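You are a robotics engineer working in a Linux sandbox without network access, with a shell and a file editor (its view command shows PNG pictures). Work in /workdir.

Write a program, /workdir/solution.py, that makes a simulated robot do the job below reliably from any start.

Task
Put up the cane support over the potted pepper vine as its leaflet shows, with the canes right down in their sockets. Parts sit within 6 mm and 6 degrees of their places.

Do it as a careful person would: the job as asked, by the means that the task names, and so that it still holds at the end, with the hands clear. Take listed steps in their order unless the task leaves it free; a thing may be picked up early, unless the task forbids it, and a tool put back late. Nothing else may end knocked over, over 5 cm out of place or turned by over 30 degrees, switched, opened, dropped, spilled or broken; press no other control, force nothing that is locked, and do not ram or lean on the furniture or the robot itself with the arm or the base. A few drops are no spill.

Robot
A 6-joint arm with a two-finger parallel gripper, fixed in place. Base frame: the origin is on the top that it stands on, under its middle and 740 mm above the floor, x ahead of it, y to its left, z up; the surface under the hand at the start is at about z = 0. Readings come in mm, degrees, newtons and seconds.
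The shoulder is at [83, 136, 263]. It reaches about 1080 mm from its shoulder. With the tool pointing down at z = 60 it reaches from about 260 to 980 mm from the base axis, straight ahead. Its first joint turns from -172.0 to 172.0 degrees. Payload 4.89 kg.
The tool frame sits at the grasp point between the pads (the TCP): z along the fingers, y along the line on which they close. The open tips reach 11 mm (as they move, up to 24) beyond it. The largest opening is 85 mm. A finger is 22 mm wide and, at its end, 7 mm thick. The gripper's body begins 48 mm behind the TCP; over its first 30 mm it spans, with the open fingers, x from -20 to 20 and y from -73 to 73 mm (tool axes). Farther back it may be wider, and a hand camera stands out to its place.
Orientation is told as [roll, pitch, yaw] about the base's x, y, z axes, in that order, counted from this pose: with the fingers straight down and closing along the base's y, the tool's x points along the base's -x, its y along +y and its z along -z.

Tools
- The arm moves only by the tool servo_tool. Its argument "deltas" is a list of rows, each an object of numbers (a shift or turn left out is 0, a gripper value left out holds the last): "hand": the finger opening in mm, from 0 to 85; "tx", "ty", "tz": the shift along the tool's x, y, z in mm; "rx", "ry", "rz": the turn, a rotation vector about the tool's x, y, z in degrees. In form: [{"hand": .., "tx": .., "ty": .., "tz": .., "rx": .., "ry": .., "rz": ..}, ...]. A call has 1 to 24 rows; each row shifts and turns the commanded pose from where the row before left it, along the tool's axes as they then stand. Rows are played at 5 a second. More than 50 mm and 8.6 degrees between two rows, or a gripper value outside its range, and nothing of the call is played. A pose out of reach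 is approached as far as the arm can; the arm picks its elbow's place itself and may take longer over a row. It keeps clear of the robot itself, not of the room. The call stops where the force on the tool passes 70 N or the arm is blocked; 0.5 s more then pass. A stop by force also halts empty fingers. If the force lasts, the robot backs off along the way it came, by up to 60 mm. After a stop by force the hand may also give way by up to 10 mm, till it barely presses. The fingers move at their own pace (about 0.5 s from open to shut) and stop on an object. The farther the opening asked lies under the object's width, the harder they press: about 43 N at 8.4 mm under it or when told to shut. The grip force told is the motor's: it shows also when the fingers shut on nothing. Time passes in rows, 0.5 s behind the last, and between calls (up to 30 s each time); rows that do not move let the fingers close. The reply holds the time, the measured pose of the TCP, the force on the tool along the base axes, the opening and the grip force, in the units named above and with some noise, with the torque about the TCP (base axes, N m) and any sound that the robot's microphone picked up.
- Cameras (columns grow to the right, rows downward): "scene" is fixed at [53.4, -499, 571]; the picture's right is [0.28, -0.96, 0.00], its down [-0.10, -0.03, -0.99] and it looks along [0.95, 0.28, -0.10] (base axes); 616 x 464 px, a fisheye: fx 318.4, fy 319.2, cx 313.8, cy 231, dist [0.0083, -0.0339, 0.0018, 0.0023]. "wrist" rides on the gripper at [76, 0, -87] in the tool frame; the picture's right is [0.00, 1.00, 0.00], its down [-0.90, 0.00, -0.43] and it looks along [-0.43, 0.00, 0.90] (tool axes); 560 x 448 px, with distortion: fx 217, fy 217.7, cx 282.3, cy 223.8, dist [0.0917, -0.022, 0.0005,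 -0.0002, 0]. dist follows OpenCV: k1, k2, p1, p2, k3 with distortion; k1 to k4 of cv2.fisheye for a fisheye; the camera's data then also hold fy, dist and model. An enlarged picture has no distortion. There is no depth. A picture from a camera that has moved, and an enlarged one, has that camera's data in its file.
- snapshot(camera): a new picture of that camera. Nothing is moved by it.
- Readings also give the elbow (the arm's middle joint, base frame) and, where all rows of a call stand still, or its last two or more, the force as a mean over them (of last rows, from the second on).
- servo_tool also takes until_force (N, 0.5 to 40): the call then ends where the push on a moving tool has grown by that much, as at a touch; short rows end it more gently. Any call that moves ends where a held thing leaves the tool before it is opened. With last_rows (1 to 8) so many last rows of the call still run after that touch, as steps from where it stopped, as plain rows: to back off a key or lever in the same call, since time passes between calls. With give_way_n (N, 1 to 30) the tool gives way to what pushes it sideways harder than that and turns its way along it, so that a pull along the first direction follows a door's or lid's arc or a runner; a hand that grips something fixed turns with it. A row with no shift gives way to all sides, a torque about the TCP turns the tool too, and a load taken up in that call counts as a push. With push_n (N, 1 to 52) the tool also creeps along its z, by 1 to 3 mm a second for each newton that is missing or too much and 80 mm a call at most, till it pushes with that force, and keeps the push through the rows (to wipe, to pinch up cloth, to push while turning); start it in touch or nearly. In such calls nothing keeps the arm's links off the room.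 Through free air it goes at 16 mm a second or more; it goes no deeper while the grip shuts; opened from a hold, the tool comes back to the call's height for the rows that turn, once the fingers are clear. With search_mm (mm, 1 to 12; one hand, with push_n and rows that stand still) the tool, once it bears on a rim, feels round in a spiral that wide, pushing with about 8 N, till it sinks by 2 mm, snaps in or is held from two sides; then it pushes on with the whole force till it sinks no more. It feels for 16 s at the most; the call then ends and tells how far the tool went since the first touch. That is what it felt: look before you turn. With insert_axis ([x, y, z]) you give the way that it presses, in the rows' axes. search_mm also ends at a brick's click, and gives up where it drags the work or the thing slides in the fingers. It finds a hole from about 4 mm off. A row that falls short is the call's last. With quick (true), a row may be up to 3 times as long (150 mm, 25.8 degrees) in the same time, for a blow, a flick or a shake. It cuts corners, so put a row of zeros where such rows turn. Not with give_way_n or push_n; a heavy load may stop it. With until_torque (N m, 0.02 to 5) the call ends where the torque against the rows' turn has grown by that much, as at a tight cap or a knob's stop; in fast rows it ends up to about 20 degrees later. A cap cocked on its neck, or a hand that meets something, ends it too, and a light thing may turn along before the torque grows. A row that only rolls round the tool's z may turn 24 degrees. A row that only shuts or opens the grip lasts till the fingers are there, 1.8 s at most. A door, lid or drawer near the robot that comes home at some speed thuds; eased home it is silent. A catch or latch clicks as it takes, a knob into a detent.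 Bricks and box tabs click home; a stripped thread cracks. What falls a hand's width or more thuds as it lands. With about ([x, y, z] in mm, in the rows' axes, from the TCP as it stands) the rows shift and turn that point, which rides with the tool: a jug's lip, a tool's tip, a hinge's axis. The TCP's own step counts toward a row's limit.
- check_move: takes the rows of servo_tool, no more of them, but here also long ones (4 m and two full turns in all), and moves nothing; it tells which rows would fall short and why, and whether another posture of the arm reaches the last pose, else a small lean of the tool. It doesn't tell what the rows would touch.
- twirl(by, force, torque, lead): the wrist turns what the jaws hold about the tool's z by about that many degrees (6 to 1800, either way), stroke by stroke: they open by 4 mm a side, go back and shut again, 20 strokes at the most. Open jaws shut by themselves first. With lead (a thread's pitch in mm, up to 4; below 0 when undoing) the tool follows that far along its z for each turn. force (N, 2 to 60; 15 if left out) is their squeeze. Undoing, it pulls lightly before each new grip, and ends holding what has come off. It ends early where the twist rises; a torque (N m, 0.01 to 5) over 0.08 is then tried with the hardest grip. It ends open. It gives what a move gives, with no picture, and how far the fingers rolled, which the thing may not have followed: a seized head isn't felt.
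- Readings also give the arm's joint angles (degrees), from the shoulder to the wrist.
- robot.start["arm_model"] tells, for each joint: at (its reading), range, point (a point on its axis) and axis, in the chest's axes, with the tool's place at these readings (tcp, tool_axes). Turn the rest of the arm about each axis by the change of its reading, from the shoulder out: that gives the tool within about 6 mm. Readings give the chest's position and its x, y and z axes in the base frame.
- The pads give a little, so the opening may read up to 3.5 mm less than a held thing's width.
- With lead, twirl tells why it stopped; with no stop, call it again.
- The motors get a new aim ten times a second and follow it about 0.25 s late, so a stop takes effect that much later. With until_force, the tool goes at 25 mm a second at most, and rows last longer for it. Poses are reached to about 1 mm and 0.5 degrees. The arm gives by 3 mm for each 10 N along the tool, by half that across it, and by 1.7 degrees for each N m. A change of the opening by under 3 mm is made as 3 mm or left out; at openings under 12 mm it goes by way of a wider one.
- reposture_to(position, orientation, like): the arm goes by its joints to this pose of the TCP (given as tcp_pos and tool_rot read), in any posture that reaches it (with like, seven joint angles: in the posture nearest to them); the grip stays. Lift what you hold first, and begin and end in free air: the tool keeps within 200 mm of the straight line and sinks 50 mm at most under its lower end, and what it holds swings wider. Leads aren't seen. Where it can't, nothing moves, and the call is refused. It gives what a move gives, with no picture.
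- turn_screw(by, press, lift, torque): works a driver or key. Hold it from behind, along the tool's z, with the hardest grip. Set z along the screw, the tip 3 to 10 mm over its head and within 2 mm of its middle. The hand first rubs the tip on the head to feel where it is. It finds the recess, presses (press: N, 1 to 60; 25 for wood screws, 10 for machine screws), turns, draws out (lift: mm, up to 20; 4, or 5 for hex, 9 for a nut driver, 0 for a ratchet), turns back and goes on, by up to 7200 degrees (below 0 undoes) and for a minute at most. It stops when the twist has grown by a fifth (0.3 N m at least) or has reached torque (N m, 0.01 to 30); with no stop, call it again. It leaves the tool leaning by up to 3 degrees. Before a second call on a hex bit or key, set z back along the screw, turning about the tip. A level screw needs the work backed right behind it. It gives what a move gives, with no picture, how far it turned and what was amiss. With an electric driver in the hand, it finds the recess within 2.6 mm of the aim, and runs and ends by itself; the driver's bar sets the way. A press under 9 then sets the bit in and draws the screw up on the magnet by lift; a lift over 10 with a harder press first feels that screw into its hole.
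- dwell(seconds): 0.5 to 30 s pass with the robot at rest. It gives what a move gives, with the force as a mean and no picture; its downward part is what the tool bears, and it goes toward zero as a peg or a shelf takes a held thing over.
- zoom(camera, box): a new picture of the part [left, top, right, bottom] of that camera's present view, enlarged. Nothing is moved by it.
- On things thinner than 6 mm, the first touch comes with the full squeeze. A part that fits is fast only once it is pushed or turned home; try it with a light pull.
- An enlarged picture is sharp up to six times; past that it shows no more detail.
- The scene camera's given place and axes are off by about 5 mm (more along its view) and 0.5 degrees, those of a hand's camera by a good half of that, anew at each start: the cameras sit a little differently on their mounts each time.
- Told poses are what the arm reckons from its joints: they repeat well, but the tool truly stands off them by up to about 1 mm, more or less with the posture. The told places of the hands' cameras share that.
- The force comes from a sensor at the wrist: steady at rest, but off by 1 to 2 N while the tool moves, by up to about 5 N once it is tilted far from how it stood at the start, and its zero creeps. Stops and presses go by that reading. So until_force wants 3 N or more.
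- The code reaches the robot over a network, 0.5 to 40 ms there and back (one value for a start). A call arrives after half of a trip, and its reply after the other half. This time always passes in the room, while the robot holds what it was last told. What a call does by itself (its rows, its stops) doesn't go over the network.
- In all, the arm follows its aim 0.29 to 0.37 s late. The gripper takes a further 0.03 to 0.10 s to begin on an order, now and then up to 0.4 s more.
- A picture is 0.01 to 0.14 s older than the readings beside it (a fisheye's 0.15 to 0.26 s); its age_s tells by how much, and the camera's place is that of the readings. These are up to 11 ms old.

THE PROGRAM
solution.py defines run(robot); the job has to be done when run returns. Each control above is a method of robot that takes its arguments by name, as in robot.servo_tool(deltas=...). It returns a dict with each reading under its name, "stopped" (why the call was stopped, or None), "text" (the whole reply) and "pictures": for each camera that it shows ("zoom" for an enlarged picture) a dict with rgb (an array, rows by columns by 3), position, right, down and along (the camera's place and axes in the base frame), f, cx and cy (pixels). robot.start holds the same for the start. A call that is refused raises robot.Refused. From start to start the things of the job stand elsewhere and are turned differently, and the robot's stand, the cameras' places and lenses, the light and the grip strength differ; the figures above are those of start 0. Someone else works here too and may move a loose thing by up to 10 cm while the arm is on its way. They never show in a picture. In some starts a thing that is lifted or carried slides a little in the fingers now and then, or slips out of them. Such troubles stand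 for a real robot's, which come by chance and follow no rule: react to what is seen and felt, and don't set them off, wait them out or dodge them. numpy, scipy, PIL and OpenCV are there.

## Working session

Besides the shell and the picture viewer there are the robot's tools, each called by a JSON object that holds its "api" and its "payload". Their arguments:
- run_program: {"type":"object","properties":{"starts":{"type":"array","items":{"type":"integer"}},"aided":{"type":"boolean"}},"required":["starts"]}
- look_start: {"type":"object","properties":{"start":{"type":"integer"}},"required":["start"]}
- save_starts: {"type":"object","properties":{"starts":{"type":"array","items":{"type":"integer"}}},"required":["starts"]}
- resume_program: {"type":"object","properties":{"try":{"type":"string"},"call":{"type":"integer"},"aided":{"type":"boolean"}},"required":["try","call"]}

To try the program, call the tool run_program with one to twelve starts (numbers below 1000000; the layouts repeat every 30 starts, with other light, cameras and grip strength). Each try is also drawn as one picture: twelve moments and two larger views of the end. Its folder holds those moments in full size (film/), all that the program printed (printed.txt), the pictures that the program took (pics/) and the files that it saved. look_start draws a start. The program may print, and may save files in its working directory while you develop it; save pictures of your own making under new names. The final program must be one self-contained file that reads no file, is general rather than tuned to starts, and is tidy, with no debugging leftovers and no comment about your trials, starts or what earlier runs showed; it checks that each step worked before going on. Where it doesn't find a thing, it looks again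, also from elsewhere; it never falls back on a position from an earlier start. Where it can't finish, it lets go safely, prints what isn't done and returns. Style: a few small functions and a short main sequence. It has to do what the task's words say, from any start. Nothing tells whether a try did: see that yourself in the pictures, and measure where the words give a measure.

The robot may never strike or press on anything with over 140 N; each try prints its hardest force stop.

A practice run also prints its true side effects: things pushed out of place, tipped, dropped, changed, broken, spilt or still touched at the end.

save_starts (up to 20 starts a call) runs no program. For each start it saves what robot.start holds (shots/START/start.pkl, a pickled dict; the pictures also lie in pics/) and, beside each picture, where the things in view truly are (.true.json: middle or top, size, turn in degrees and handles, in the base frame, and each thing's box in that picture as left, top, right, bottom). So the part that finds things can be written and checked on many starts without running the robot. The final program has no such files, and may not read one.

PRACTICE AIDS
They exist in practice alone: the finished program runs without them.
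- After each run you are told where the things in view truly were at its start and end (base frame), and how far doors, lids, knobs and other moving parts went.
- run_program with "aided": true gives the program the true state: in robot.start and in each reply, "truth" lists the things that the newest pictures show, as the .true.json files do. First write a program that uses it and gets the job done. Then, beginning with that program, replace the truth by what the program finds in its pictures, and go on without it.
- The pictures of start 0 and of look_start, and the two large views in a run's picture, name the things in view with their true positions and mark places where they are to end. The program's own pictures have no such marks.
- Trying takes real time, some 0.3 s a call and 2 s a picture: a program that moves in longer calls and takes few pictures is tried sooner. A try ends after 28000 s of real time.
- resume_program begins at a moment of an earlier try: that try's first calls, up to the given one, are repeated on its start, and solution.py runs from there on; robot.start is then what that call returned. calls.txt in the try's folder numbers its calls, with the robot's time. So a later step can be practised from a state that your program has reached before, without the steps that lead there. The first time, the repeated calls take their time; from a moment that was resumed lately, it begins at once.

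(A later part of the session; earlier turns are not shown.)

View /workdir/pics/m1.png

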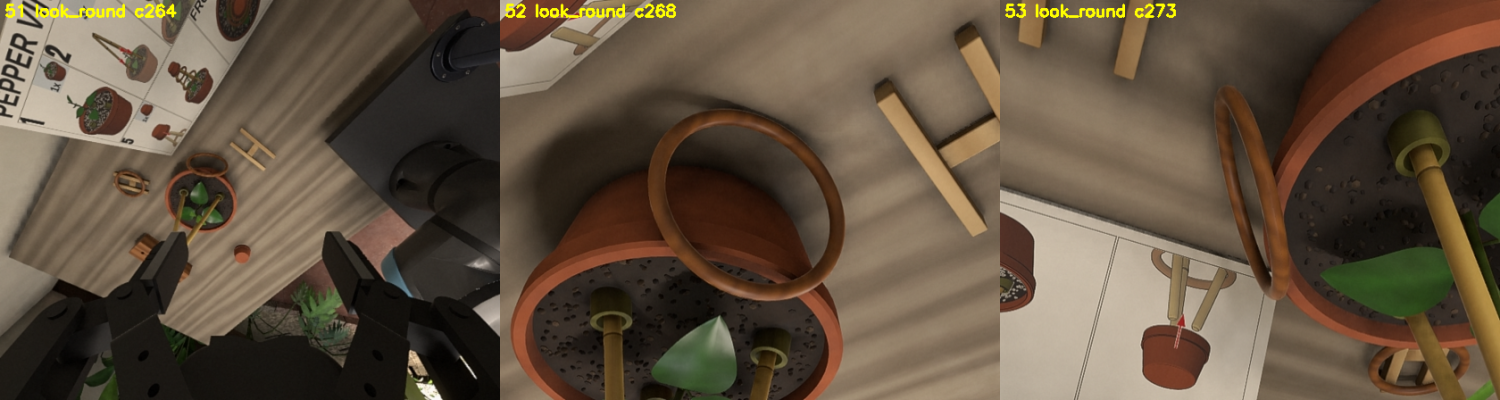

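```bash
cd /workdir && ls && wc -l src/*.py dev_tail.py && cat mk.sh && cat src/a_core.py src/b_arm.py
```

```text
ch_t.py
core_t.py
dev_survey.py
dev_tail.py
devlib.py
e1.py
e10.py
e11.py
e2.py
e3.py
e4.py
e5.py
e6.py
e7.py
e8.py
e9.py
ed.py
exp1.py
exp2.py
exp3.py
exp4.py
exp5.py
exp6.py
fitlib.py
gv.py
layouts.pkl
lean.py
lg.py
lib0.py
meas1.py
meas2.py
mk.sh
mk_rel.sh
mont.py
ortho_t.py
pics
runs
sh.py
shots
solution.py
src
src_v1
src_v2
src_v3
start0
sv.py
sv2.py
t1.py
t10.py
t11.py
t12.py
t13.py
t14.py
t15.py
t16.py
t17.py
t18.py
t19.py
t2.py
t20.py
t21.py
t22.py
t23.py
t24.py
t25.py
t26.py
t3.py
t4.py
t5.py
t6.py
t7.py
t8.py
t9.py
tr.py
  118 src/a_core.py
  132 src/b_arm.py
  143 src/c_model.py
  184 src/d_see.py
  449 src/e_job.py
  103 dev_tail.py
 1129 total
cd /workdir; cat src/*.py > solution.py; [ "$1" = final ] || cat dev_tail.py >> solution.py; python3 -c "import solution"
"""Puts up the cane support over the pepper vine: three canes, large hoop, small hoop, cap.

Lengths are in mm, angles in degrees, poses are 4 x 4 matrices in the base frame.
"""
from dataclasses import dataclass
from itertools import product

import cv2
import numpy as np
from scipy.ndimage import gaussian_filter1d, median_filter
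from scipy.spatial.distance import cdist
from scipy.spatial.transform import Rotation

X, Y, Z = np.eye(3)
inv = np.linalg.inv


class Trouble(Exception):
    """A step didn't go as it should."""


class NoRoom(Trouble):
    """The hand can't get to where it is needed."""


# ---------------------------------------------------------------- geometry

def unit(v):
    return v / (np.linalg.norm(v, axis=-1, keepdims=True) + 1e-12)


def heading(angle):
    angle = np.radians(angle)
    return np.stack([np.cos(angle), np.sin(angle), 0 * angle], -1)


def bearing(v):
    return np.degrees(np.arctan2(v[1], v[0]))


def angle_between(a, b):
    return np.degrees(np.arccos(np.clip(unit(a) @ unit(b), -1, 1)))


def shift(v):
    pose = np.eye(4)
    pose[:3, 3] = v
    return pose


def turn(rotvec):
    pose = np.eye(4)
    pose[:3, :3] = Rotation.from_rotvec(rotvec, degrees=True).as_matrix()
    return pose


def rotvec(pose):
    return Rotation.from_matrix(pose[:3, :3]).as_rotvec(degrees=True)


def apply(pose, points):
    return np.asarray(points, float) @ pose[:3, :3].T + pose[:3, 3]


def apart(a, b):
    return np.linalg.norm(a[:3, 3] - b[:3, 3])


def astray(a, b):
    """The greater of the distance between two poses and the angle between their z axes."""
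    return max(apart(a, b), angle_between(a[:3, 2], b[:3, 2]))


DOWN = turn(180 * Y)  # the tool's axes with the fingers straight down
MIN_BEND = 20  # of the elbow


def upright(position, yaw):
    return shift(position) @ turn(yaw * Z) @ DOWN


def beads(start, end, radius):
    """Balls (x, y, z, radius) that fill a rounded bar."""
    count = int(np.linalg.norm(np.subtract(end, start)) / radius) + 2
    return np.c_[np.linspace(start, end, count), np.full(count, radius)]


def distance(solid, points):
    """From a box (pose, 3 half sizes) or a cylinder (pose, radius and half height)."""
    pose, size = solid
    local = np.abs((points - pose[:3, 3]) @ pose[:3, :3])
    if len(size) == 2:
        local = np.c_[np.hypot(local[:, 0], local[:, 1]), local[:, 2]]
    local -= size
    return np.linalg.norm(np.maximum(local, 0), axis=1) + np.minimum(local.max(1), 0)


def between(a, b, step, angle):
    """Poses along the straight way from a to b, at most that step and that angle apart."""
    spin = rotvec(inv(a) @ b)
    count = int(max(apart(a, b) / step, np.linalg.norm(spin) / angle)) + 2
    return [shift(t * (b - a)[:3, 3]) @ a @ turn(t * spin) for t in np.linspace(0, 1, count)]


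def aligned(pose, to):
    """The pose brought to the other's place and z axis, with as little turning as need be."""
    axis = unit(np.cross(pose[:3, 2], to[:3, 2]))
    turned = turn(axis * angle_between(pose[:3, 2], to[:3, 2])) @ pose
    turned[:3, 3] = to[:3, 3]
    return turned


def tilts(about_x, about_y):
    return [turn([x, y, 0]) for x, y in product(about_x, about_y)]


def spins(span, step):
    return [turn(angle * Z) for angle in np.arange(0, span, step)]


# ---------------------------------------------------------------- the arm

def rows_along(poses):
    steps = [inv(a) @ b for a, b in zip(poses, poses[1:])]
    return [dict(zip(("tx", "ty", "tz", "rx", "ry", "rz"), np.r_[s[:3, 3], rotvec(s)].tolist()))
            for s in steps]


class Arm:
    """Moves the tool and knows where the arm's links are."""

    def __init__(self, robot):
        self.robot = robot
        self.read(robot.start)
        self.aim = self.pose
        model = robot.start["arm_model"]
        point = np.array(model["point"]) + robot.start["chest position"]
        self.hub = point[0]
        self.sideways = (point - self.hub) @ model["axis"][1]
        self.upper = np.linalg.norm(np.cross(point[3] - point[1], model["axis"][1]))
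        self.fore = np.linalg.norm(point[4] - point[3])
        self.wrist = (point[5] - point[6]) @ model["axis"][5]
        self.hand = (np.array(model["tcp"]) - model["point"][5]) @ model["axis"][6]
        self.limits = np.delete(model["range"], 2, axis=0) + [4, -4]

    def read(self, reply):
        self.width = reply["width"]
        spin = Rotation.from_euler("xyz", reply["tool_rot"], degrees=True)
        self.pose = shift(reply["tcp_pos"]) @ turn(spin.as_rotvec(degrees=True)) @ DOWN
        stopped = reply["stopped"] or reply.get("out of reach, approached as far as the arm can")
        if stopped:
            self.aim = self.pose
        return stopped

    def joints(self, pose):
        """The joint angles for a tool pose; out of reach, the arm is stretched toward it."""
        last = pose[:3, 3] - self.hand * pose[:3, 2] - self.hub
        span = max(np.hypot(*last[:2]), self.sideways[6])
        q1 = bearing(last) - np.degrees(np.arcsin(self.sideways[6] / span))
        ahead, side = heading(q1), heading(q1 + 90)
        link = unit(np.cross(pose[:3, 2], side))
        out, up = (last - self.wrist * link) @ np.c_[ahead, Z]
        a, b, c = self.upper, self.fore, np.hypot(out, up)
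        q3, at_shoulder = np.degrees(np.arccos(np.clip(
            [(c * c - a * a - b * b) / (2 * a * b), (a * a + c * c - b * b) / (2 * a * c)], -1, 1)))
        q2 = np.degrees(np.arctan2(out, up)) - at_shoulder
        q4 = q2 + q3 + np.degrees(np.arctan2(link[2], link @ ahead))
        q6 = np.degrees(np.arctan2(link @ pose[:3, 1], -link @ pose[:3, 0]))
        return np.array([q1, q2, q3, q4, angle_between(pose[:3, 2], side), q6])

    def posture(self, q):
        """The tool pose at these joint angles, and the line that the links follow."""
        ahead, side = heading(q[0]), heading(q[0] + 90)
        upper, fore, link = (heading(a) @ [Z, ahead, side]
                             for a in (q[1], q[1] + q[2], q[1] + q[2] + 90 - q[3]))
        shoulder = self.hub + self.sideways[1] * side
        elbow = self.hub + self.sideways[3] * side + self.upper * upper
        first = elbow + self.fore * fore
        middle = first + (self.sideways[5] - self.sideways[4]) * side
        last = middle + self.wrist * link
        z = heading(q[4]) @ [side, np.cross(side, link), link]
        x = heading(q[5]) @ [-link, np.cross(link, z), z]
        pose = shift(last + self.hand * z)
        pose[:3, :3] = np.c_[x, np.cross(z, x), z]
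        return pose, [self.hub - 90 * Z, self.hub, shoulder, shoulder + self.upper * upper,
                      elbow, first, middle, last]

    def reaches(self, pose):
        q = self.joints(pose)
        return q[2] > MIN_BEND and np.all((self.limits[:, 0] < q) & (q < self.limits[:, 1]))

    def raised(self, pose, height):
        """The pose taken straight up toward that height, as far as the arm reaches."""
        while pose[2, 3] < height - 1:
            higher = shift(min(10, height - pose[2, 3]) * Z) @ pose
            if self.joints(higher)[2] < MIN_BEND:
                break
            pose = higher
        return pose

    def facing(self, position, twist=0):
        """Fingers down at this place, with the last joint at that angle."""
        return upright(position, self.joints(upright(position, 0))[0] - twist)

    def play(self, corners, step=45, **guard):
        """Goes through the poses in straight lines. Returns why it stopped, if it did."""
        poses = [self.aim]
        for corner in corners:
            poses += between(poses[-1], corner, step, 8)[1:]
        self.aim, rows = poses[-1], rows_along(poses)
        for first in range(0, len(rows), 24):
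            stopped = self.read(self.robot.servo_tool(deltas=rows[first:first + 24], **guard))
            if stopped:
                return stopped

    def allows(self, corners):
        """Whether the robot itself would follow these poses."""
        picks = np.unique(np.linspace(0, len(corners) - 1, 24).round().astype(int))
        rows = rows_along([self.aim] + [corners[k] for k in picks])
        return "would fall short" not in self.robot.check_move(deltas=rows)

    def move(self, *corners, step=45):
        stopped = self.play(corners, step)
        if stopped:
            raise Trouble(f"a move fell short ({stopped.split(';')[0]})")

    def route(self, goal, height):
        """Up to that height, across by the joints, and down to the goal."""
        ends = self.raised(self.aim, height), self.raised(goal, height)
        start, end = map(self.joints, ends)
        way = np.linalg.norm(ends[1][:3, 3] - ends[0][:3, 3])
        count = int(max(way / 38, np.abs(end - start)[[0, 5]].sum() / 7)) + 2
        across = [self.posture(q)[0] for q in np.linspace(start, end, count)[1:-1]]
        return [ends[0], *across, ends[1], goal]

    def gaps(self, pose, balls, solids):
        """How far the hand (as balls) and the links stay from each solid, and from each other."""
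        line = self.posture(self.joints(pose))[1]
        links = [beads(a, b, 60) for a, b in zip(line, line[1:])]
        hand, inner = np.c_[apply(pose, balls[:, :3]), balls[:, 3]], np.concatenate(links[:-2])
        body = np.concatenate([hand, *links])
        return [(distance(solid, body[:, :3]) - body[:, 3]).min() for solid in solids] + [
            (cdist(hand[:, :3], inner[:, :3]) - hand[:, 3:] - inner[:, 3]).min()]

    def grip(self, opening):
        self.read(self.robot.servo_tool(deltas=[{"hand": float(opening)}]))

    def settle(self):
        self.read(self.robot.dwell(seconds=0.5))
        self.aim = self.pose
```

```bash
cd /workdir && cat src/c_model.py
```

```text
# ---------------------------------------------------------------- shapes of the things

# What sets a thing off from its ground: a layer of the picture, and the least step in it.
CLAY, TIMBER, WOOD, SLEEVE = (0, .15), (0, .08), (1, .12), (2, .15)
PAPER, BAMBOO, RATTAN = (3, .1), (4, .1), (5, .12)


def edge(points, face, other_face, looks, radius=0):
    """Outline rows: points on an edge and the normals of its two faces, or a tube's axis."""
    points, a, b, rest = np.broadcast_arrays(points, face, other_face, [radius, *looks])
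    return np.r_[np.stack([points, a, b, rest], 1), np.stack([points, b, a, rest], 1)]


def ring(radius, z, looks, end=1, wall=(1, 0), tube=0, count=24):
    """A round edge between an end face (up or down) and a wall (normal: outward, upward)."""
    out = heading(np.arange(count) * 360 / count)
    return edge(radius * out + z * Z, end * Z, wall[0] * out + wall[1] * Z, looks, tube)


def block(size, looks, count=6):
    """The edges of a box with these half sizes."""
    rows = []
    for k, i, j in product(range(3), (-1, 1), (-1, 1)):
        along, a, b = np.roll(np.eye(3), k, axis=0) * [[1], [i], [j]]
        ticks = np.linspace(-0.8, 0.8, int(count * size @ along / max(size)) + 2)
        rows.append(edge((a + b + np.outer(ticks, along)) * size, a, b, looks))
    return np.concatenate(rows)


def placed(pose, outline):
    moved = outline.copy()
    moved[:, :3] = outline[:, :3] @ pose[:3, :3].T
    moved[:, 0] += pose[:3, 3]
    return moved


@dataclass(eq=False)
class Kind:
    name: str
    outline: np.ndarray
    solids: list = ()


@dataclass(eq=False)
class Part(Kind):
    balls: np.ndarray = None  # its shape while it is carried
    grips: list = None        # tool poses in its own frame, in groups with the best first
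    openings: tuple = None    # of the fingers: to take it, on it, and to let it go
    pivot: float = 0          # how far beyond the TCP the pads pinch it
    sway: list = None         # how it may turn about that point, or slide
    hover: float = 0          # from how far above its seat it is lowered by touch
    lead: float = 20          # and how far above it is lined up for the last time
    press: tuple = None       # how far past its seat it is aimed, and the force that ends it


@dataclass(eq=False)
class Thing:
    kind: Kind
    pose: np.ndarray


def hoop_kind(name, radius, hover):
    """Pinched by its wall, with the hand leaning outward to stay off the canes. Off the bare
    table it can only be nipped, with the fingers upright."""
    grips = [[spin @ shift(radius * X) @ turn(lean * Y) @ upright(depth * Z, side)
              for spin in spins(360, 7.5) for lean in leans for side in (-90, 90)]
             for leans, depth in (((23, 36), 18), ((0,), 21))]
    sway = [shift(z * Z) @ tilt for z in range(-15, 4, 3)
            for tilt in tilts(np.arange(-40, 41, 2.5), range(-16, 17, 4))]
    return Part(name, ring(radius, 0, RATTAN, tube=3.5, count=36), [(np.eye(4), (radius + 3.5, 3.5))],
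                balls=np.c_[radius * heading(np.arange(0, 360, 15)), np.full(24, 3.5)],
                grips=grips, openings=(19, 8.5, 17), pivot=18, sway=sway, hover=hover, press=(0, 4))


def rest_kind(name, spread, length):
    bars, size = [shift([x, 0, 6]) for x in (-spread, spread)], np.array([4.5, length, 6])
    return Kind(name, np.concatenate([placed(bar, block(size, WOOD)) for bar in bars]),
                [(bar, size + [1, 1, 0]) for bar in bars])


SOCKETS = [turn(120 * k * Z) @ shift([50.5, 0, 85.2]) @ turn(-12 * Y) for k in range(3)]
SOCKET_DEPTH = 56.5
MOUTH = np.r_[ring(10.4, 0, SLEEVE, wall=(0.2, -1), count=16)[:16],
              ring(7.2, 0, SLEEVE, wall=(-0.2, -1), count=16)[:16]]
RIM = ring(92, 80, CLAY, count=48)[:48]
SLANT = shift(-96 * Y) @ turn(-27 * X) @ shift(148 * Z)

POT_RIM = Kind("pot", RIM[::2])
POT = Kind("pot", np.concatenate([RIM] + [placed(s, MOUTH) for s in SOCKETS]),
           [(shift(42 * Z), (93, 42)), (shift(125 * Z), (20, 42))])
CANE = Part("cane", edge(np.linspace(-105 * Z, 45 * Z, 10), X, Y, WOOD, 4.5), [(np.eye(4), (4.5, 115))],
            balls=beads(-110 * Z, 110 * Z, 4.5),
            grips=[[spin @ upright(105 * Z, 0) for spin in spins(360, 15)]], openings=(36, 9, 17),
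            pivot=5, sway=tilts([0], np.arange(-20, 20, 0.125)), hover=SOCKET_DEPTH + 125,
            lead=SOCKET_DEPTH + 15, press=(8, 8))
CANE_TOP = Kind("cane", edge(np.linspace(-45 * Z, 105 * Z, 12), X, Y, BAMBOO, 4.5))
LARGE = hoop_kind("large hoop", 47.5, 150)
SMALL = hoop_kind("small hoop", 34.5, 90)
CAP = Part("cap", np.r_[ring(22, 16.5, CLAY, wall=(1, 0.4)), ring(29.5, -16.5, CLAY, -1),
                        ring(29.5, -8.5, CLAY, wall=(1, -1), count=12)], [(np.eye(4), (30, 16.5))],
           balls=np.c_[15 * heading(np.arange(0, 360, 45)), np.full(8, 15)],
           grips=[[spin @ shift(-12.7 * Z) @ turn(lean * Y) @ upright([-0.3 * lean, 0, 18.3], 0)
                   for spin in spins(360, step) for lean in leans]
                  for step, leans in ((15, (0, -20, 20)), (7.5, range(-28, 29, 7)))],
           openings=(85, 58, 79), pivot=14, hover=50, press=(8, 5),
           sway=[shift([x, 0, z]) for x, z in product(range(-12, 13, 3), range(0, 16, 3))])
HOLDER = Kind("holder", block(np.array([30, 95, 22.5]), TIMBER), [(np.eye(4), (33, 98, 24))])
LEAFLET = Kind("leaflet", placed(SLANT, block(np.array([210, 1, 148]), PAPER)),
               [(SLANT @ shift(30 * Y), (225, 42, 165)),
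                (shift(200 * Y), (2000, 110, 2000))])  # the wall behind it
RESTS = {LARGE: rest_kind("large rest", 22, 58), SMALL: rest_kind("small rest", 16, 45)}
FIXTURES = [(shift(-500 * Z), (5000, 500)),            # the table
            (shift([22, -48, 50]), (138, 172, 52)),    # the robot's plinth
            (shift([-75, -168, 0]), (28, 2000))]       # and its mast

# The leaflet's steps: each part, and where its middle belongs in the pot's frame.
STEPS = [(CANE, socket @ shift((115 - SOCKET_DEPTH) * Z)) for socket in SOCKETS] + [
    (LARGE, shift(130.5 * Z)), (SMALL, shift(189.5 * Z)), (CAP, shift(243.5 * Z))]

# How a part may sit over its seat.
ASKEW = [shift(z * Z) @ lean for z in range(0, 60, 3) for lean in tilts(*[range(-24, 25, 6)] * 2)]


def fallen(hoop):
    """How a hoop may lie or lean with its lowest point on the table."""
    leans = [spin @ turn(slope * Y) for slope in range(6, 80, 12) for spin in spins(360, 20)]
    return [shift((3.5 - apply(lean, hoop.balls[:, :3])[:, 2].min()) * Z) @ lean for lean in leans]


def hand_shape(opening):
    """The gripper and its camera as balls in the tool frame."""
    h = opening / 2
    tip = np.sqrt(57.2 ** 2 - (h - 5) ** 2) - 33
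    knuckle, bend, hinge = [h + 9.5, tip - 45], [h + 29.5, tip - 50], [58 + h / 3, -65 - h / 2]
    finger = np.concatenate(
        [beads([x, h + 3.5, tip - 34], [x, h + 3.5, tip - 3.5], 3.5) for x in (-7.5, 0, 7.5)]
        + [beads([x, *knuckle], [x, 13, -79], 6) for x in (-13, 0, 13)]
        + [beads([0, *a], [0, *b], 7.5) for a, b in (([h + 7, tip - 13], knuckle), (knuckle, bend),
                                                     (bend, hinge), (hinge, [32, -85]))])
    return np.r_[finger, finger * [1, -1, 1, 1], beads([0, -15, -71], [0, 15, -71], 20),
                 beads([-42, 0, -103], [85, 0, -101], 21), beads(-125 * Z, -200 * Z, 42)]
```

```bash
cd /workdir && cat src/d_see.py
```

```text
# ---------------------------------------------------------------- seeing

class Camera:
    """The wrist camera: where it sits on the tool, and how it renders the table's colour."""

    def __init__(self, arm):
        self.arm = arm
        told = arm.robot.start["pictures"]["wrist"]
        axes = Rotation.from_matrix(np.c_[told["right"], told["down"], told["along"]])
        self.mount = inv(arm.pose) @ shift(told["position"]) @ turn(axes.as_rotvec(degrees=True))
        self.lens, self.white = told, None

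    def look(self, at=None, span=None):
        """A whole picture, or an enlarged one of so many mm around a point."""
        robot, lens = self.arm.robot, self.lens
        self.arm.settle()
        if span is None:
            return View(self, robot.snapshot(camera="wrist")["pictures"]["wrist"])
        point = apply(inv(self.arm.pose @ self.mount), at)
        size = np.array(lens["rgb"].shape[1::-1])
        half = size / 2 * np.clip(span * lens["f"] / point[2] / size[1], 1 / 6, 1)
        middle = np.clip(lens["f"] * point[:2] / point[2] + [lens["cx"], lens["cy"]],
                         half, size - half)
        box = np.r_[np.ceil(middle - half), middle + half].astype(int).tolist()
        return View(self, robot.zoom(camera="wrist", box=box)["pictures"]["zoom"])


class View:
    """One picture, undistorted and split into colours, with the gripper blanked out."""

    def __init__(self, camera, picture):
        self.camera, self.tool, self.f = camera, camera.arm.pose, picture["f"]
        self.matrix = np.array([[self.f, 0, picture["cx"]],
                                [0, picture.get("fy", self.f), picture["cy"]], [0, 0, 1]])
        rgb = cv2.GaussianBlur(picture["rgb"].astype(np.float32), (0, 0), 0.6)
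        if "dist" in picture:
            maps = cv2.initUndistortRectifyMap(self.matrix, picture["dist"], None, self.matrix,
                                               rgb.shape[1::-1], cv2.CV_32FC1)
            rgb = cv2.remap(rgb, *maps, cv2.INTER_LINEAR, borderValue=(np.nan,) * 3)
        self.rgb, self.hidden = rgb, np.zeros(rgb.shape[:2], np.uint8)
        corners = np.array(list(product((-1.1, 1.1), repeat=3)))
        for ball in hand_shape(camera.arm.width):
            self.blank(apply(self.tool, ball[:3] + ball[3] * corners))
        if camera.white is None:
            camera.white = np.nanmedian(rgb[self.hidden == 0], axis=0)
        self.balance()

    def blank(self, points):
        """Marks what lies behind the hull of these points as hidden."""
        points = apply(inv(self.tool @ self.camera.mount), points)
        if points[:, 2].min() > 10:
            cv2.fillConvexPoly(self.hidden, cv2.convexHull(self.pixels(points).astype(np.int32)), 1)

    def balance(self):
        r, g, b = (self.rgb / self.camera.white).transpose(2, 0, 1)
        yellow = (g - b - 2 * np.maximum(np.abs(r - 1.11 * g) - 0.05 * g, 0)) / (g + 0.2)
        brown = np.minimum(2 * (r - g), r - b) / (r + 0.2)
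        layers = np.maximum([r - g, r - b, r, b - r, yellow, brown], 0)
        layers[:, self.hidden > 0] = np.nan
        layers[:, [0, -1]] = np.nan
        self.layers = np.concatenate(layers).astype(np.float32)

    def pixels(self, points):
        uvw = points @ self.matrix.T.astype(points.dtype)
        return uvw[..., :2] / np.maximum(uvw[..., 2:], 1)

    def sample(self, layer, points):
        height, width = self.hidden.shape
        uv = np.clip(self.pixels(points), (-1, 0), (width, height - 1)).astype(np.float32)
        uv[..., 1] += layer * height
        return cv2.remap(self.layers, uv, None, cv2.INTER_LINEAR, borderValue=np.nan)

    def first_edge(self, points, reach=10):
        """At which of a row of points (in the tool frame) the colour first changes for good."""
        uv = self.pixels(apply(inv(self.camera.mount), points)).astype(np.float32)
        colour = cv2.remap(self.rgb / self.camera.white, uv[None], None, cv2.INTER_LINEAR,
                           borderValue=(np.nan,) * 3)[0]
        shown = np.flatnonzero(np.isfinite(colour).all(1))
        colour = median_filter(colour[shown], (2 * reach + 1, 1), mode="mirror")
        jump = np.linalg.norm(colour[reach:] - colour[:-reach], axis=1)
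        jumps = np.flatnonzero(jump > 0.27 * np.linalg.norm(colour[:-reach], axis=1))
        if len(jumps):
            change = (np.diff(colour[jumps[0]:][:reach + 6], axis=0) ** 2).sum(1)
            return shown[jumps[0] + round(np.average(np.arange(len(change)) + 0.5, weights=change))]

    def silhouette(self, outline, poses):
        """For each pose: the outline's points and outward directions in the camera's frame,
        and which of them lie on the silhouette."""
        local = (inv(self.tool @ self.camera.mount) @ poses).astype(np.float32)
        outline = outline.astype(np.float32)
        points, a, b = (outline[:, k] @ local[:, :3, :3].transpose(0, 2, 1) for k in range(3))
        points += local[:, None, :3, 3]
        toward_a, toward_b = (np.einsum("...k,...k", points, n) for n in (a, b))
        out, radius = unit(a * toward_b[..., None] - b * toward_a[..., None]), outline[:, 3, 0]
        return points + radius[:, None] * out, out, (radius > 0) | (toward_a < 0) & (toward_b > 0)


def match(views, kind, poses, gap=3.0):
    """How much of the outline shows at each of the poses, from -1 to 1."""
    total = seen = due = 0
    _, layer, least = kind.outline[:, 3].T
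    for view in views:
        points, out, shown = view.silhouette(kind.outline, np.reshape(poses, (-1, 4, 4)))
        step = view.sample(layer, points - gap * out) - view.sample(layer, points + gap * out)
        due += shown.sum(1)
        shown &= np.isfinite(step)
        seen += shown.sum(1)
        total += np.where(shown, np.clip(step / least, -1, 1), 0).sum(1)
    return total / np.maximum(seen, 0.6 * due + 1)


def grid(around, reach, step, turns=(np.eye(4),)):
    """Poses spread over a level disc around a point, in each of the turns."""
    ticks = np.arange(-(reach // step), reach // step + 1) * step
    places = np.array([(x, y, 0) for x, y in product(ticks, ticks) if np.hypot(x, y) <= reach])
    poses = np.repeat(np.array(turns, np.float32), len(places), axis=0)
    poses[:, :3, 3] += np.tile(places + around, (len(turns), 1))
    return poses


def search(views, kind, poses, gap=3.0, count=1, spacing=25):
    """The best matching few of the poses."""
    poses = np.asarray(poses)
    scores = np.concatenate([match(views, kind, poses[k:k + 2000], gap)
                             for k in range(0, len(poses), 2000)])
    best = []
    for _ in range(count):
        best.append(poses[scores.argmax()].astype(float))
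        scores[np.linalg.norm(poses[:, :3, 3] - best[-1][:3, 3], axis=1) < spacing] = -1
    return best


def misses(view, kind, pose, window):
    """How far outward the picture's edges lie from the outline, and what would move them."""
    points, out, shown = (a[0] for a in view.silhouette(kind.outline, pose[None]))
    points, out = points[shown].astype(float), out[shown].astype(float)
    _, layer, least = kind.outline[shown, 3].T
    pixel = np.linalg.norm(points, axis=1) / view.f
    ticks = np.linspace(-1, 1, 41)
    offsets = ticks * np.maximum(window, 2.5 * pixel)[:, None]
    if not len(points):
        return np.empty((0, 14))
    profile = view.sample(layer[:, None], points[:, None] + offsets[..., None] * out[:, None])
    fall = np.nan_to_num(-gaussian_filter1d(profile, 2, order=1, mode="nearest"))
    peak = 1 + (fall * (1 - 0.5 * ticks ** 2))[:, 1:-1].argmax(1)
    near = np.where(np.abs(np.arange(41) - peak[:, None]) <= 6, np.maximum(fall, 0), 0)
    miss = (near ** 2 * offsets).sum(1) / ((near ** 2).sum(1) + 1e-12)
    good = (near.sum(1) > 0.6 * least) & np.isfinite(profile[:, 8:-8]).all(1)
    back = inv(pose) @ view.tool @ view.camera.mount
    own_points, own_out = apply(back, points), out @ back[:3, :3].T
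    return np.c_[own_out, np.radians(np.cross(own_points, own_out)),
                 -out, -np.radians(np.cross(points, out)), miss, 0.3 + 0.6 * pixel][good]


def refine(views, kind, pose, slack, windows=(6, 4, 3, 2, 2), mount_slack=(0,) * 6):
    """Fits the pose, and if asked the camera's mount, to the edges in the pictures.

    slack: how far the pose may well be off along and about its own axes.
    """
    slack, total, camera = np.r_[slack, mount_slack], np.zeros(12), views[0].camera
    for window in windows:
        rows = np.concatenate([misses(view, kind, pose, window) for view in views])
        effect, miss, noise = rows[:, :12] * slack, rows[:, 12], rows[:, 13]
        step = np.zeros(12)
        for spread in (1, 0.5, 0.25, 0.12):
            left = (miss - effect @ step) / np.maximum(noise, spread * window)
            weight = effect.T / noise ** 2 / (1 + left ** 2)
            step = np.linalg.solve(weight @ effect + np.eye(12), weight @ miss - total)
        total += step
        step *= slack
        pose = pose @ shift(step[:3]) @ turn(step[3:6])
        camera.mount = camera.mount @ shift(step[6:9]) @ turn(step[9:])
    return pose


def locate(views, kind, poses, step, slack, tries=3):
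    """The pose that fits best, out of the likeliest few on a grid of that step, and its match."""
    windows = np.geomspace(1.5 * step, 2, 5)
    found = [refine(views, kind, pose, slack, windows)
             for pose in search(views, kind, poses, max(3, 0.8 * step), tries, 2.5 * step)]
    pose = refine(views, kind, found[match(views, kind, found).argmax()], slack, (3, 2, 2))
    return pose, match(views, kind, pose)[0]
```

```bash
cd /workdir && cat src/e_job.py
```

```text
# ---------------------------------------------------------------- the job

FOUND = 0.62            # the least match at which a thing counts as seen
HIGH, CLEAR = 450, 340  # tool heights for looking about and for moving over everything
ATTEMPTS = 12
ON_TABLE, ON_REST = 3.5, 15.5  # heights of a hoop's middle
LEVEL, FREE = (8, 8, 0, 0, 0, 0), (5, 5, 5, 5, 5, 0)  # how far off a rough pose may be
MOUNT_SLACK = (3, 3, 5, 0.6, 0.6, 0.6)


class Job:
    def __init__(self, robot):
        self.arm = Arm(robot)
        self.camera = Camera(self.arm)
        self.pot = None
        self.things = []    # what stands about on the table
        self.begun = 0      # how many steps have been begun
        self.fitted = []    # the numbers of the steps that are done
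        self.askew = {}     # by step: parts that are on the pot, but not yet in their place
        self.held = None    # the part in the hand, with its pose in the tool frame
        self.grasp = None   # that pose as it was when the fingers shut
        self.home = None    # where the held part can be put back
        self.misses = []    # tool poses at which the fingers got nothing

    # ---- keeping clear

    def solids(self, but=None):
        things = self.things + list(self.askew.values())
        things += [Thing(STEPS[k][0], self.seat(k)) for k in self.fitted]
        return FIXTURES + [(thing.pose @ own, size) for thing in things if thing is not but
                           for own, size in thing.kind.solids]

    def gaps(self, corners, balls, but=None):
        poses = [pose for a, b in zip(corners, corners[1:]) for pose in between(a, b, 30, 20)[1:]]
        solids = self.solids(but)
        return np.min([self.arm.gaps(pose, balls, solids) for pose in corners[:1] + poses], axis=0)

    def plan(self, goal, height, then=()):
        """A clear route to the goal, if there is one."""
        arm, balls = self.arm, hand_shape(self.arm.width)
        if self.held:
            own = self.held.kind.balls
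            balls = np.r_[balls, np.c_[apply(self.held.pose, own[:, :3]), own[:, 3]]]
        top = max(height, CLEAR)
        for level, margin in ((height, 25), (top, 0), (top + 80, 0), (top + 160, 0)):
            route = arm.route(goal, level)
            least = np.minimum(self.gaps(route[:1], balls) - 1, margin)
            if np.all(self.gaps(route, balls) > least) and arm.allows([*route, *then]):
                return route

    def approach(self, choices, opening, height, but=None):
        """Goes to above the way (tool poses, from the outside in) that leaves the most room.

        The ways come in groups, with the best group first. Returns the way's last pose.
        """
        arm, balls = self.arm, hand_shape(opening)
        twist = arm.joints(arm.aim)[5]
        for ways in choices:
            costs = {}
            for k, way in enumerate(ways):
                if all(map(arm.reaches, way)) and self.gaps(way[-1:], balls, but).min() > 0:
                    top = arm.raised(way[0], height)
                    gaps = self.gaps([top, *way], balls, but)
                    if gaps.min() > 0:
                        costs[k] = (sum(np.exp(-gaps / 6) + 2 * np.exp(-gaps / 2))
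                                    + sum(apart(way[-1], miss) < 12 for miss in self.misses)
                                    + max(CLEAR - top[2, 3], 0) / 200
                                    + abs(arm.joints(top)[5] - twist) / 4000)
            for k in sorted(costs, key=costs.get)[:20]:
                route = self.plan(arm.raised(ways[k][0], height), height, ways[k])
                if route:
                    arm.move(*route)
                    return ways[k][-1]
        raise NoRoom("there is no room for the hand")

    # ---- finding things

    def look_round(self, spot, away, twists=(-120, 0, 120), lean=0, span=None):
        """Pictures of a spot with the fingers pointing at it from so far away, one for each twist
        that the hand can get to. They are enlarged to the span, if one is given."""
        arm, views = self.arm, []
        for twist in sorted(twists, reverse=bool(arm.joints(arm.aim)[5] > 0)):
            goal = arm.facing(spot, twist) @ turn(-lean * Y) @ shift(-away * Z)
            route = arm.reaches(goal) and self.plan(goal, min(goal[2, 3], CLEAR))
            if route:
                arm.move(*route)
                views.append(self.camera.look(spot, span))
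        return views

    def look_closely(self, spot, span):
        """Enlarged pictures of a spot from all round, if possible aslant."""
        views = self.look_round(spot, 200, lean=25, span=span)
        return views if len(views) > 1 else views + self.look_round(spot, 200, span=span)

    def find_pot(self):
        here, twist = self.arm.pose[:3, 3], self.arm.joints(self.arm.pose)[5]
        for radius, swing in ((480, 0), (400, 30), (400, -30), (400, -60)):
            spot = heading(bearing(here) + swing) * min(np.hypot(*here[:2]), radius)
            for twist in (twist, 120, 0, -120):
                for view in self.look_round(spot, HIGH, [twist]):
                    pose, score = locate([view], POT_RIM, grid(spot, 700, 5), 5, LEVEL)
                    if score > 0.8:
                        return pose
        raise Trouble("the pot isn't to be seen")

    def survey(self):
        """Finds the pot, measures the camera's mount on it, and finds everything around it."""
        camera, pose = self.camera, self.find_pot()
        high = self.look_round(pose[:3, 3], HIGH)
        if len(high) < 2:
            raise Trouble("the hand can't get over the pot")
        camera.white = np.nanmedian(np.concatenate([v.rgb[v.hidden == 0] for v in high]), axis=0)
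        for view in high:
            view.balance()
        pose, _ = locate(high[-1:], POT_RIM, grid(pose[:3, 3], 130, 4), 4, LEVEL)
        low = self.look_round(apply(pose, 80 * Z), 135, span=230)
        told = camera.mount
        pose = refine(high + low, POT_RIM, pose, LEVEL, (10, 8, 6, 4), MOUNT_SLACK)
        pose, = search(low or high, POT, grid(pose[:3, 3], 0, 1, spins(120, 2)), 1.6)
        pose = refine(high + low, POT, pose, (3, 3, 0, 0, 0, 3), (3, 2, 1.5, 1.5), MOUNT_SLACK)
        if min(match([view], POT_RIM, pose, 2)[0] for view in high + low) < 0.75:
            camera.mount = told
            raise Trouble("the pictures of the pot don't agree")
        self.pot = Thing(POT, pose)
        self.things = [self.pot]
        self.take_stock(high)

    def known(self, kind):
        return [thing for thing in self.things if thing.kind is kind]

    def take_stock(self, views):
        """Adds the things that these pictures show and that aren't known yet."""
        middle = self.pot.pose[:3, 3]
        wanted = [kind for k, (kind, _) in enumerate(STEPS) if k not in [*self.fitted, *self.askew]]

        def add(kind, poses, step, slack, least=FOUND):
            if not self.known(kind):
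                pose, score = locate(views, kind, poses, step, slack)
                if score > least:
                    self.things.append(Thing(kind, pose))

        for view in views:
            view.blank(apply(self.pot.pose, RIM[:, 0] * [1.03, 1.03, 1]))
            view.balance()
        poses = grid(middle, 600, 25, spins(360, 8))
        facing_pot = np.einsum("nk,nk->n", poses[:, :3, 3] - middle, poses[:, :3, 1]) > 150
        add(LEAFLET, poses[facing_pot], 25, (30, 30, 0, 0, 0, 6), 0.35)
        add(HOLDER, grid(middle + 22.5 * Z, 500, 12, spins(180, 10)), 12, (10, 10, 0, 0, 0, 6))
        for holder in self.known(HOLDER):
            slots = [holder.pose @ shift([0, y, 97.5]) for y in (-65, 0, 65)]
            self.things = [thing for thing in self.things if thing.kind is not CANE] + [
                Thing(CANE, slot) for slot in slots if match(views, CANE_TOP, slot) > 0.3]
        for kind, z in ((LARGE, ON_REST), (SMALL, ON_REST), (CAP, 16.5)):
            if kind in wanted:
                add(kind, grid(middle + z * Z, 500, 4), 4, LEVEL)
            if kind in wanted and kind in RESTS and not self.known(kind):
                add(kind, grid(views[0].tool[:3, 3] * [1, 1, 0], 520, 8, fallen(kind)), 8, FREE, 0.7)
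        for kind, rest in RESTS.items():
            for hoop in self.known(kind):
                add(rest, grid(hoop.pose[:3, 3] * [1, 1, 0], 0, 1, spins(180, 3)), 2, (2, 2, 0, 0, 0, 3), 0.3)

    def find(self, kind):
        """The loose part of this kind that is nearest to the pot. Looks for one if none is known."""
        for offset in (200 * X, 200 * Y, -200 * X, -200 * Y):
            if not self.known(kind):
                views = self.look_round(self.pot.pose[:3, 3] + offset, HIGH)
                if views:
                    self.follow(views, self.pot)
                    self.take_stock(views)
        if not self.known(kind):
            raise Trouble(f"no {kind.name} is to be seen")
        part = min(self.known(kind), key=lambda part: apart(part.pose, self.pot.pose))
        if kind in RESTS:
            self.examine(part)
        return part

    def examine(self, hoop):
        """Measures from near by how a hoop lies, as it may be off its rest."""
        kind, spot = hoop.kind, hoop.pose[:3, 3]
        views = self.look_closely(spot, 200)
        if not views:
            return
        leans = [turn(rotvec(hoop.pose)) @ lean for lean in tilts(*[range(-24, 25, 8)] * 2)]
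        poses = np.concatenate([grid(spot + z * Z, 16, 4, leans) for z in range(-16, 17, 4)])
        pose, score = locate(views, kind, poses, 4, FREE)
        self.note = score, len(views)
        if score > 0.5:
            hoop.pose = pose
        for flat in (shift([*hoop.pose[:2, 3], z]) for z in (ON_TABLE, ON_REST)):
            if astray(hoop.pose, flat) < 4:
                hoop.pose = refine(views, kind, flat, LEVEL)
        for rest in self.known(RESTS[kind]):
            rest.pose = refine(views, rest.kind, rest.pose, (5, 5, 0, 0, 0, 4))

    def follow(self, views, thing):
        """Brings a standing thing's pose up to date, also if it was moved. True if it is seen."""
        kind, old = thing.kind, thing.pose
        if kind is CANE:
            return match(views, CANE_TOP, old)[0] > 0.3
        shape = POT_RIM if kind is POT else kind
        slack = (5, 5, 0, 0, 0, 2 * (kind in (POT, HOLDER)))
        pose = refine(views, kind, old, slack, (5, 3, 2, 2))
        if match(views, shape, pose)[0] < FOUND:
            step, yaws = (12, range(-40, 41, 10)) if kind is HOLDER else (4, [0])
            turns = [turn(rotvec(old) + yaw * Z) for yaw in yaws]
            pose, score = locate(views, shape, grid(old[:3, 3], 130, step, turns), step, slack)
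            if score < 0.75:
                return match(views, shape, old)[0] > 0.35  # if it is only partly hidden
            if kind is POT:
                pose, = search(views, POT, [pose @ turn(yaw * Z) for yaw in range(-58, 60, 2)], 1.6)
                pose = refine(views, POT, pose, slack, (3, 2, 2))
            print(kind.name, "moved", (pose - old)[:3, 3])
        thing.pose = pose
        riders = {POT: self.askew.values(), HOLDER: self.known(CANE)}.get(kind, ())
        for rider in riders:
            rider.pose = pose @ inv(old) @ rider.pose
        return True

    def check(self, views, thing):
        """Follows the thing and its neighbours. Returns how far the one that moved most did."""
        near = [t for t in self.things if t.kind in (POT, HOLDER, LARGE, SMALL, CAP)
                and apart(t.pose, thing.pose) < 250 and t is not thing]
        before = [t.pose for t in near + [thing]]
        for other in near:
            self.follow(views, other)
        if thing in self.things and not self.follow(views, thing):
            raise Trouble(f"the {thing.kind.name} isn't where it was")
        return max(apart(t.pose, old) for t, old in zip(near + [thing], before))

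    # ---- handling

    def seat(self, step):
        return self.pot.pose @ STEPS[step][1]

    def get_ready(self, part):
        """Brings the open fingers to 70 mm before the part. Returns the grip that they face."""
        arm, kind = self.arm, part.kind
        for _ in range(4):
            choices = [[[part.pose @ grip @ shift(-70 * Z), part.pose @ grip] for grip in grips]
                       for grips in kind.grips]
            grip = inv(part.pose) @ self.approach(choices, kind.openings[0], CLEAR, part)
            arm.grip(kind.openings[0])
            if self.check([self.camera.look()], part) < 8:
                arm.move(part.pose @ grip @ shift(-70 * Z))
                if self.check([self.camera.look()], part) < 4:
                    return grip
        raise Trouble(f"the {kind.name} doesn't stay where it is")

    def pick(self, part, lift):
        arm, kind = self.arm, part.kind
        grip = self.get_ready(part)
        arm.move(part.pose @ grip @ shift(-40 * Z))
        arm.play([part.pose @ grip], 4, until_force=5)
        if apart(arm.pose, part.pose @ grip) < 4:
            arm.grip(max(kind.openings[1] - 10, 0))
            arm.settle()
        if abs(arm.width - kind.openings[1]) > 4:
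            arm.grip(kind.openings[0])
            arm.move(arm.aim @ shift(-70 * Z), step=15)
            self.misses.append(part.pose @ grip)
            raise Trouble(f"the fingers missed the {kind.name}")
        arm.grip(0)
        self.things = [thing for thing in self.things if thing is not part]
        self.grasp = aligned(DOWN, inv(grip))
        self.held, self.home = Thing(kind, self.grasp), part.pose
        for rest in self.known(RESTS.get(kind)):
            self.home = rest.pose @ shift(ON_REST * Z)
        arm.move(shift(lift * (part.pose[:3, 2] if kind is CANE else Z)) @ arm.aim, step=15)

    def inspect_grip(self, view):
        """Measures how the part sits in the fingers."""
        kind, tool = self.held.kind, self.arm.pose
        own, poses = shift(-kind.pivot * Z) @ self.grasp, shift(kind.pivot * Z) @ kind.sway
        shape = Kind(kind.name, placed(own, kind.outline))
        if kind is CANE:
            tip = view.first_edge((poses @ own @ [-4.5, 0, -115, 1])[:, :3])
            pose = tool @ (shift(kind.pivot * Z) if tip is None else poses[tip])
            slack = (0, 0.5, 0, 1, 0, 0)
        else:
            pose, slack = search([view], shape, tool @ poses, 2)[0], (1.5, 0.5, 1.5, 3, 3, 0.5)
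        pose = refine([view], shape, pose, slack)
        self.held.pose = inv(tool) @ pose @ own
        self.note = match([view], shape, pose, 2)[0]

    def over(self, seat, height):
        """The tool pose that has the held part at that height over the seat."""
        return aligned(self.arm.aim @ self.held.pose, seat @ shift(height * Z)) @ inv(self.held.pose)

    def carry(self, step):
        """Brings the held part to hover over its seat."""
        arm, kind = self.arm, self.held.kind
        for _ in range(4):
            seat = self.seat(step)
            tools = [seat @ spin @ inv(self.held.pose) for spin in spins(360, 5)]
            if kind is CANE:
                tools = [tool for tool in tools if angle_between(tool[:3, 0], seat[:3, 0]) < 28]
            ways = [[shift(kind.hover * seat[:3, 2]) @ tool, tool, tool @ shift(-50 * Z), tool]
                    for tool in tools]
            tool = self.approach([ways], kind.openings[2], CLEAR + 165 * (kind is CANE))
            view = self.camera.look()
            if self.check([view], self.pot) < 8:
                self.inspect_grip(view)
                if astray(self.over(seat, 0), tool) < 15:
                    break
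        for _ in range(3):
            arm.move(self.over(self.seat(step), kind.hover))
            view = self.camera.look(apply(self.pot.pose, 80 * Z), 240 if kind is CANE else None)
            self.check([view], self.pot)
            self.inspect_grip(view)
            if astray(arm.pose, self.over(self.seat(step), kind.hover)) < 4:
                return
        raise Trouble(f"the {kind.name} can't be lined up")

    def set_down(self, seat, height):
        """Lowers the held part by touch from that height, and lets go if it got to the seat."""
        arm, kind = self.arm, self.held.kind
        beyond, force = kind.press
        start = self.over(seat, height)
        arm.move(start, step=20)
        near = min(kind.lead, height)
        touched = arm.play([self.over(seat, near)], 4, until_force=force)
        if not touched:
            arm.settle()  # takes out the drift of the way so far
            touched = arm.play([self.over(seat, near - 4), self.over(seat, -beyond)], 4,
                               until_force=force)
        short = (inv(seat) @ arm.pose @ self.held.pose)[2, 3]
        if short > 15 or (beyond and not touched):
            if kind is CANE and short > 45:  # on the socket's rim, which tells how far it has slid
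                self.grasp = self.grasp @ shift((SOCKET_DEPTH - short) * Z)
            arm.move(start, step=15)
            raise Trouble(f"the {kind.name} didn't come to rest in its place ({short:.0f} mm)")
        self.let_go()

    def let_go(self):
        self.arm.grip(self.held.kind.openings[2])
        self.held = None
        self.arm.move(self.arm.aim @ shift(-50 * Z), step=15)
        self.arm.move(self.arm.raised(self.arm.aim, CLEAR))
        self.arm.grip(85)

    def review(self):
        """Measures the parts on the pot from all round, and sorts out those not in their place."""
        views = self.look_closely(apply(self.pot.pose, 150 * Z), 260)
        if len(views) < 2 or not self.follow(views, self.pot):
            raise Trouble("the pot can't be seen from two sides")
        self.fitted, self.askew = [], {}
        for step in reversed(range(self.begun)):
            kind, seat = STEPS[step][0], self.seat(step)
            if kind is CANE:
                pose, score = seat, match(views, CANE_TOP, seat)[0] + 0.15
            else:
                pose, score = locate(views, kind, seat @ ASKEW, 3, FREE)
            self.seen.append((step, pose, score))
            if score < 0.45:
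                continue
            if astray(pose, seat) < 4:
                self.fitted.append(step)
            else:
                self.askew[step] = Thing(kind, pose)
            for view in views * (kind is CAP):
                view.blank(apply(pose, 1.08 * CAP.outline[:, 0]))
                view.balance()

    def fit(self, step):
        """One step of the leaflet."""
        kind, self.begun = STEPS[step][0], max(self.begun, step + 1)
        if step in self.askew:
            self.pick(self.askew[step], 15)
            del self.askew[step]
            self.inspect_grip(self.camera.look())
            self.set_down(self.seat(step), 15)
        else:
            if not self.held:
                self.pick(self.find(kind), 60)
            try:
                self.carry(step)
            except NoRoom:  # not in this grip
                self.put_back()
                raise
            self.set_down(self.seat(step), kind.hover)
        self.fitted.append(step)
        self.review()
        if min(self.to_do(), default=len(STEPS)) <= step:
            raise Trouble(f"the {STEPS[self.to_do()[0]][0].name} isn't seen in its place")

    def to_do(self):
        return [step for step in range(len(STEPS)) if step not in self.fitted]

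    def get_bearings(self):
        """Finds out what is in the hand, on the pot and on the table."""
        self.arm.settle()
        if self.arm.width < 4:
            self.held = None
        if not self.pot:
            self.survey()
        elif not self.held:
            self.arm.move(self.arm.raised(self.arm.aim, CLEAR))
            self.arm.grip(85)
            views = self.look_round(self.pot.pose[:3, 3], HIGH)
            if not views or not self.follow(views, self.pot):
                raise Trouble("the pot isn't to be seen")
            self.review()
            self.things = [t for t in self.things if not isinstance(t.kind, Part) and t.kind is not HOLDER]
            self.take_stock(views)

    def put_back(self):
        """Sets the held part down by touch at its home, or from as near as the hand can get."""
        arm, kind = self.arm, self.held.kind
        self.inspect_grip(self.camera.look())
        tools = [self.home @ spin @ inv(self.held.pose) for spin in spins(360, 15)]
        choices = [[[shift((z + 50) * Z) @ tool, shift(z * Z) @ tool] for tool in tools]
                   for z in (0, 10, 25, 50)]
        height = 100 if arm.pose[2, 3] < 100 else CLEAR + 165 * (kind is CANE)
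        tool = self.approach(choices, kind.openings[2], height)
        arm.move(shift(50 * Z) @ tool)
        arm.play([shift(-2 * Z) @ tool], 4, until_force=5)
        self.let_go()

    def withdraw(self):
        """Gives back what is still in the hand, and takes the hand well clear."""
        if self.held:
            self.put_back()
        self.arm.move(self.arm.raised(self.arm.aim, HIGH))

    seen = []


def run(robot):
    job = Job(robot)
    troubles = []
    for _ in range(ATTEMPTS):
        try:
            job.get_bearings()
            while job.to_do():
                job.fit(job.to_do()[0])
            break
        except (Trouble, robot.Refused) as trouble:
            print(f"Trouble: {trouble}.")
            troubles.append((job.to_do(), str(trouble)))
            if troubles[-4:].count(troubles[-1]) == 4:
                break
    try:
        job.withdraw()
    except (Trouble, robot.Refused) as trouble:
        print(f"The hand isn't clear: {trouble}.")
    left = [STEPS[step][0].name for step in job.to_do()]
    print(f"Not in place: {', '.join(left)}." if left else "The cane support is up.")
```

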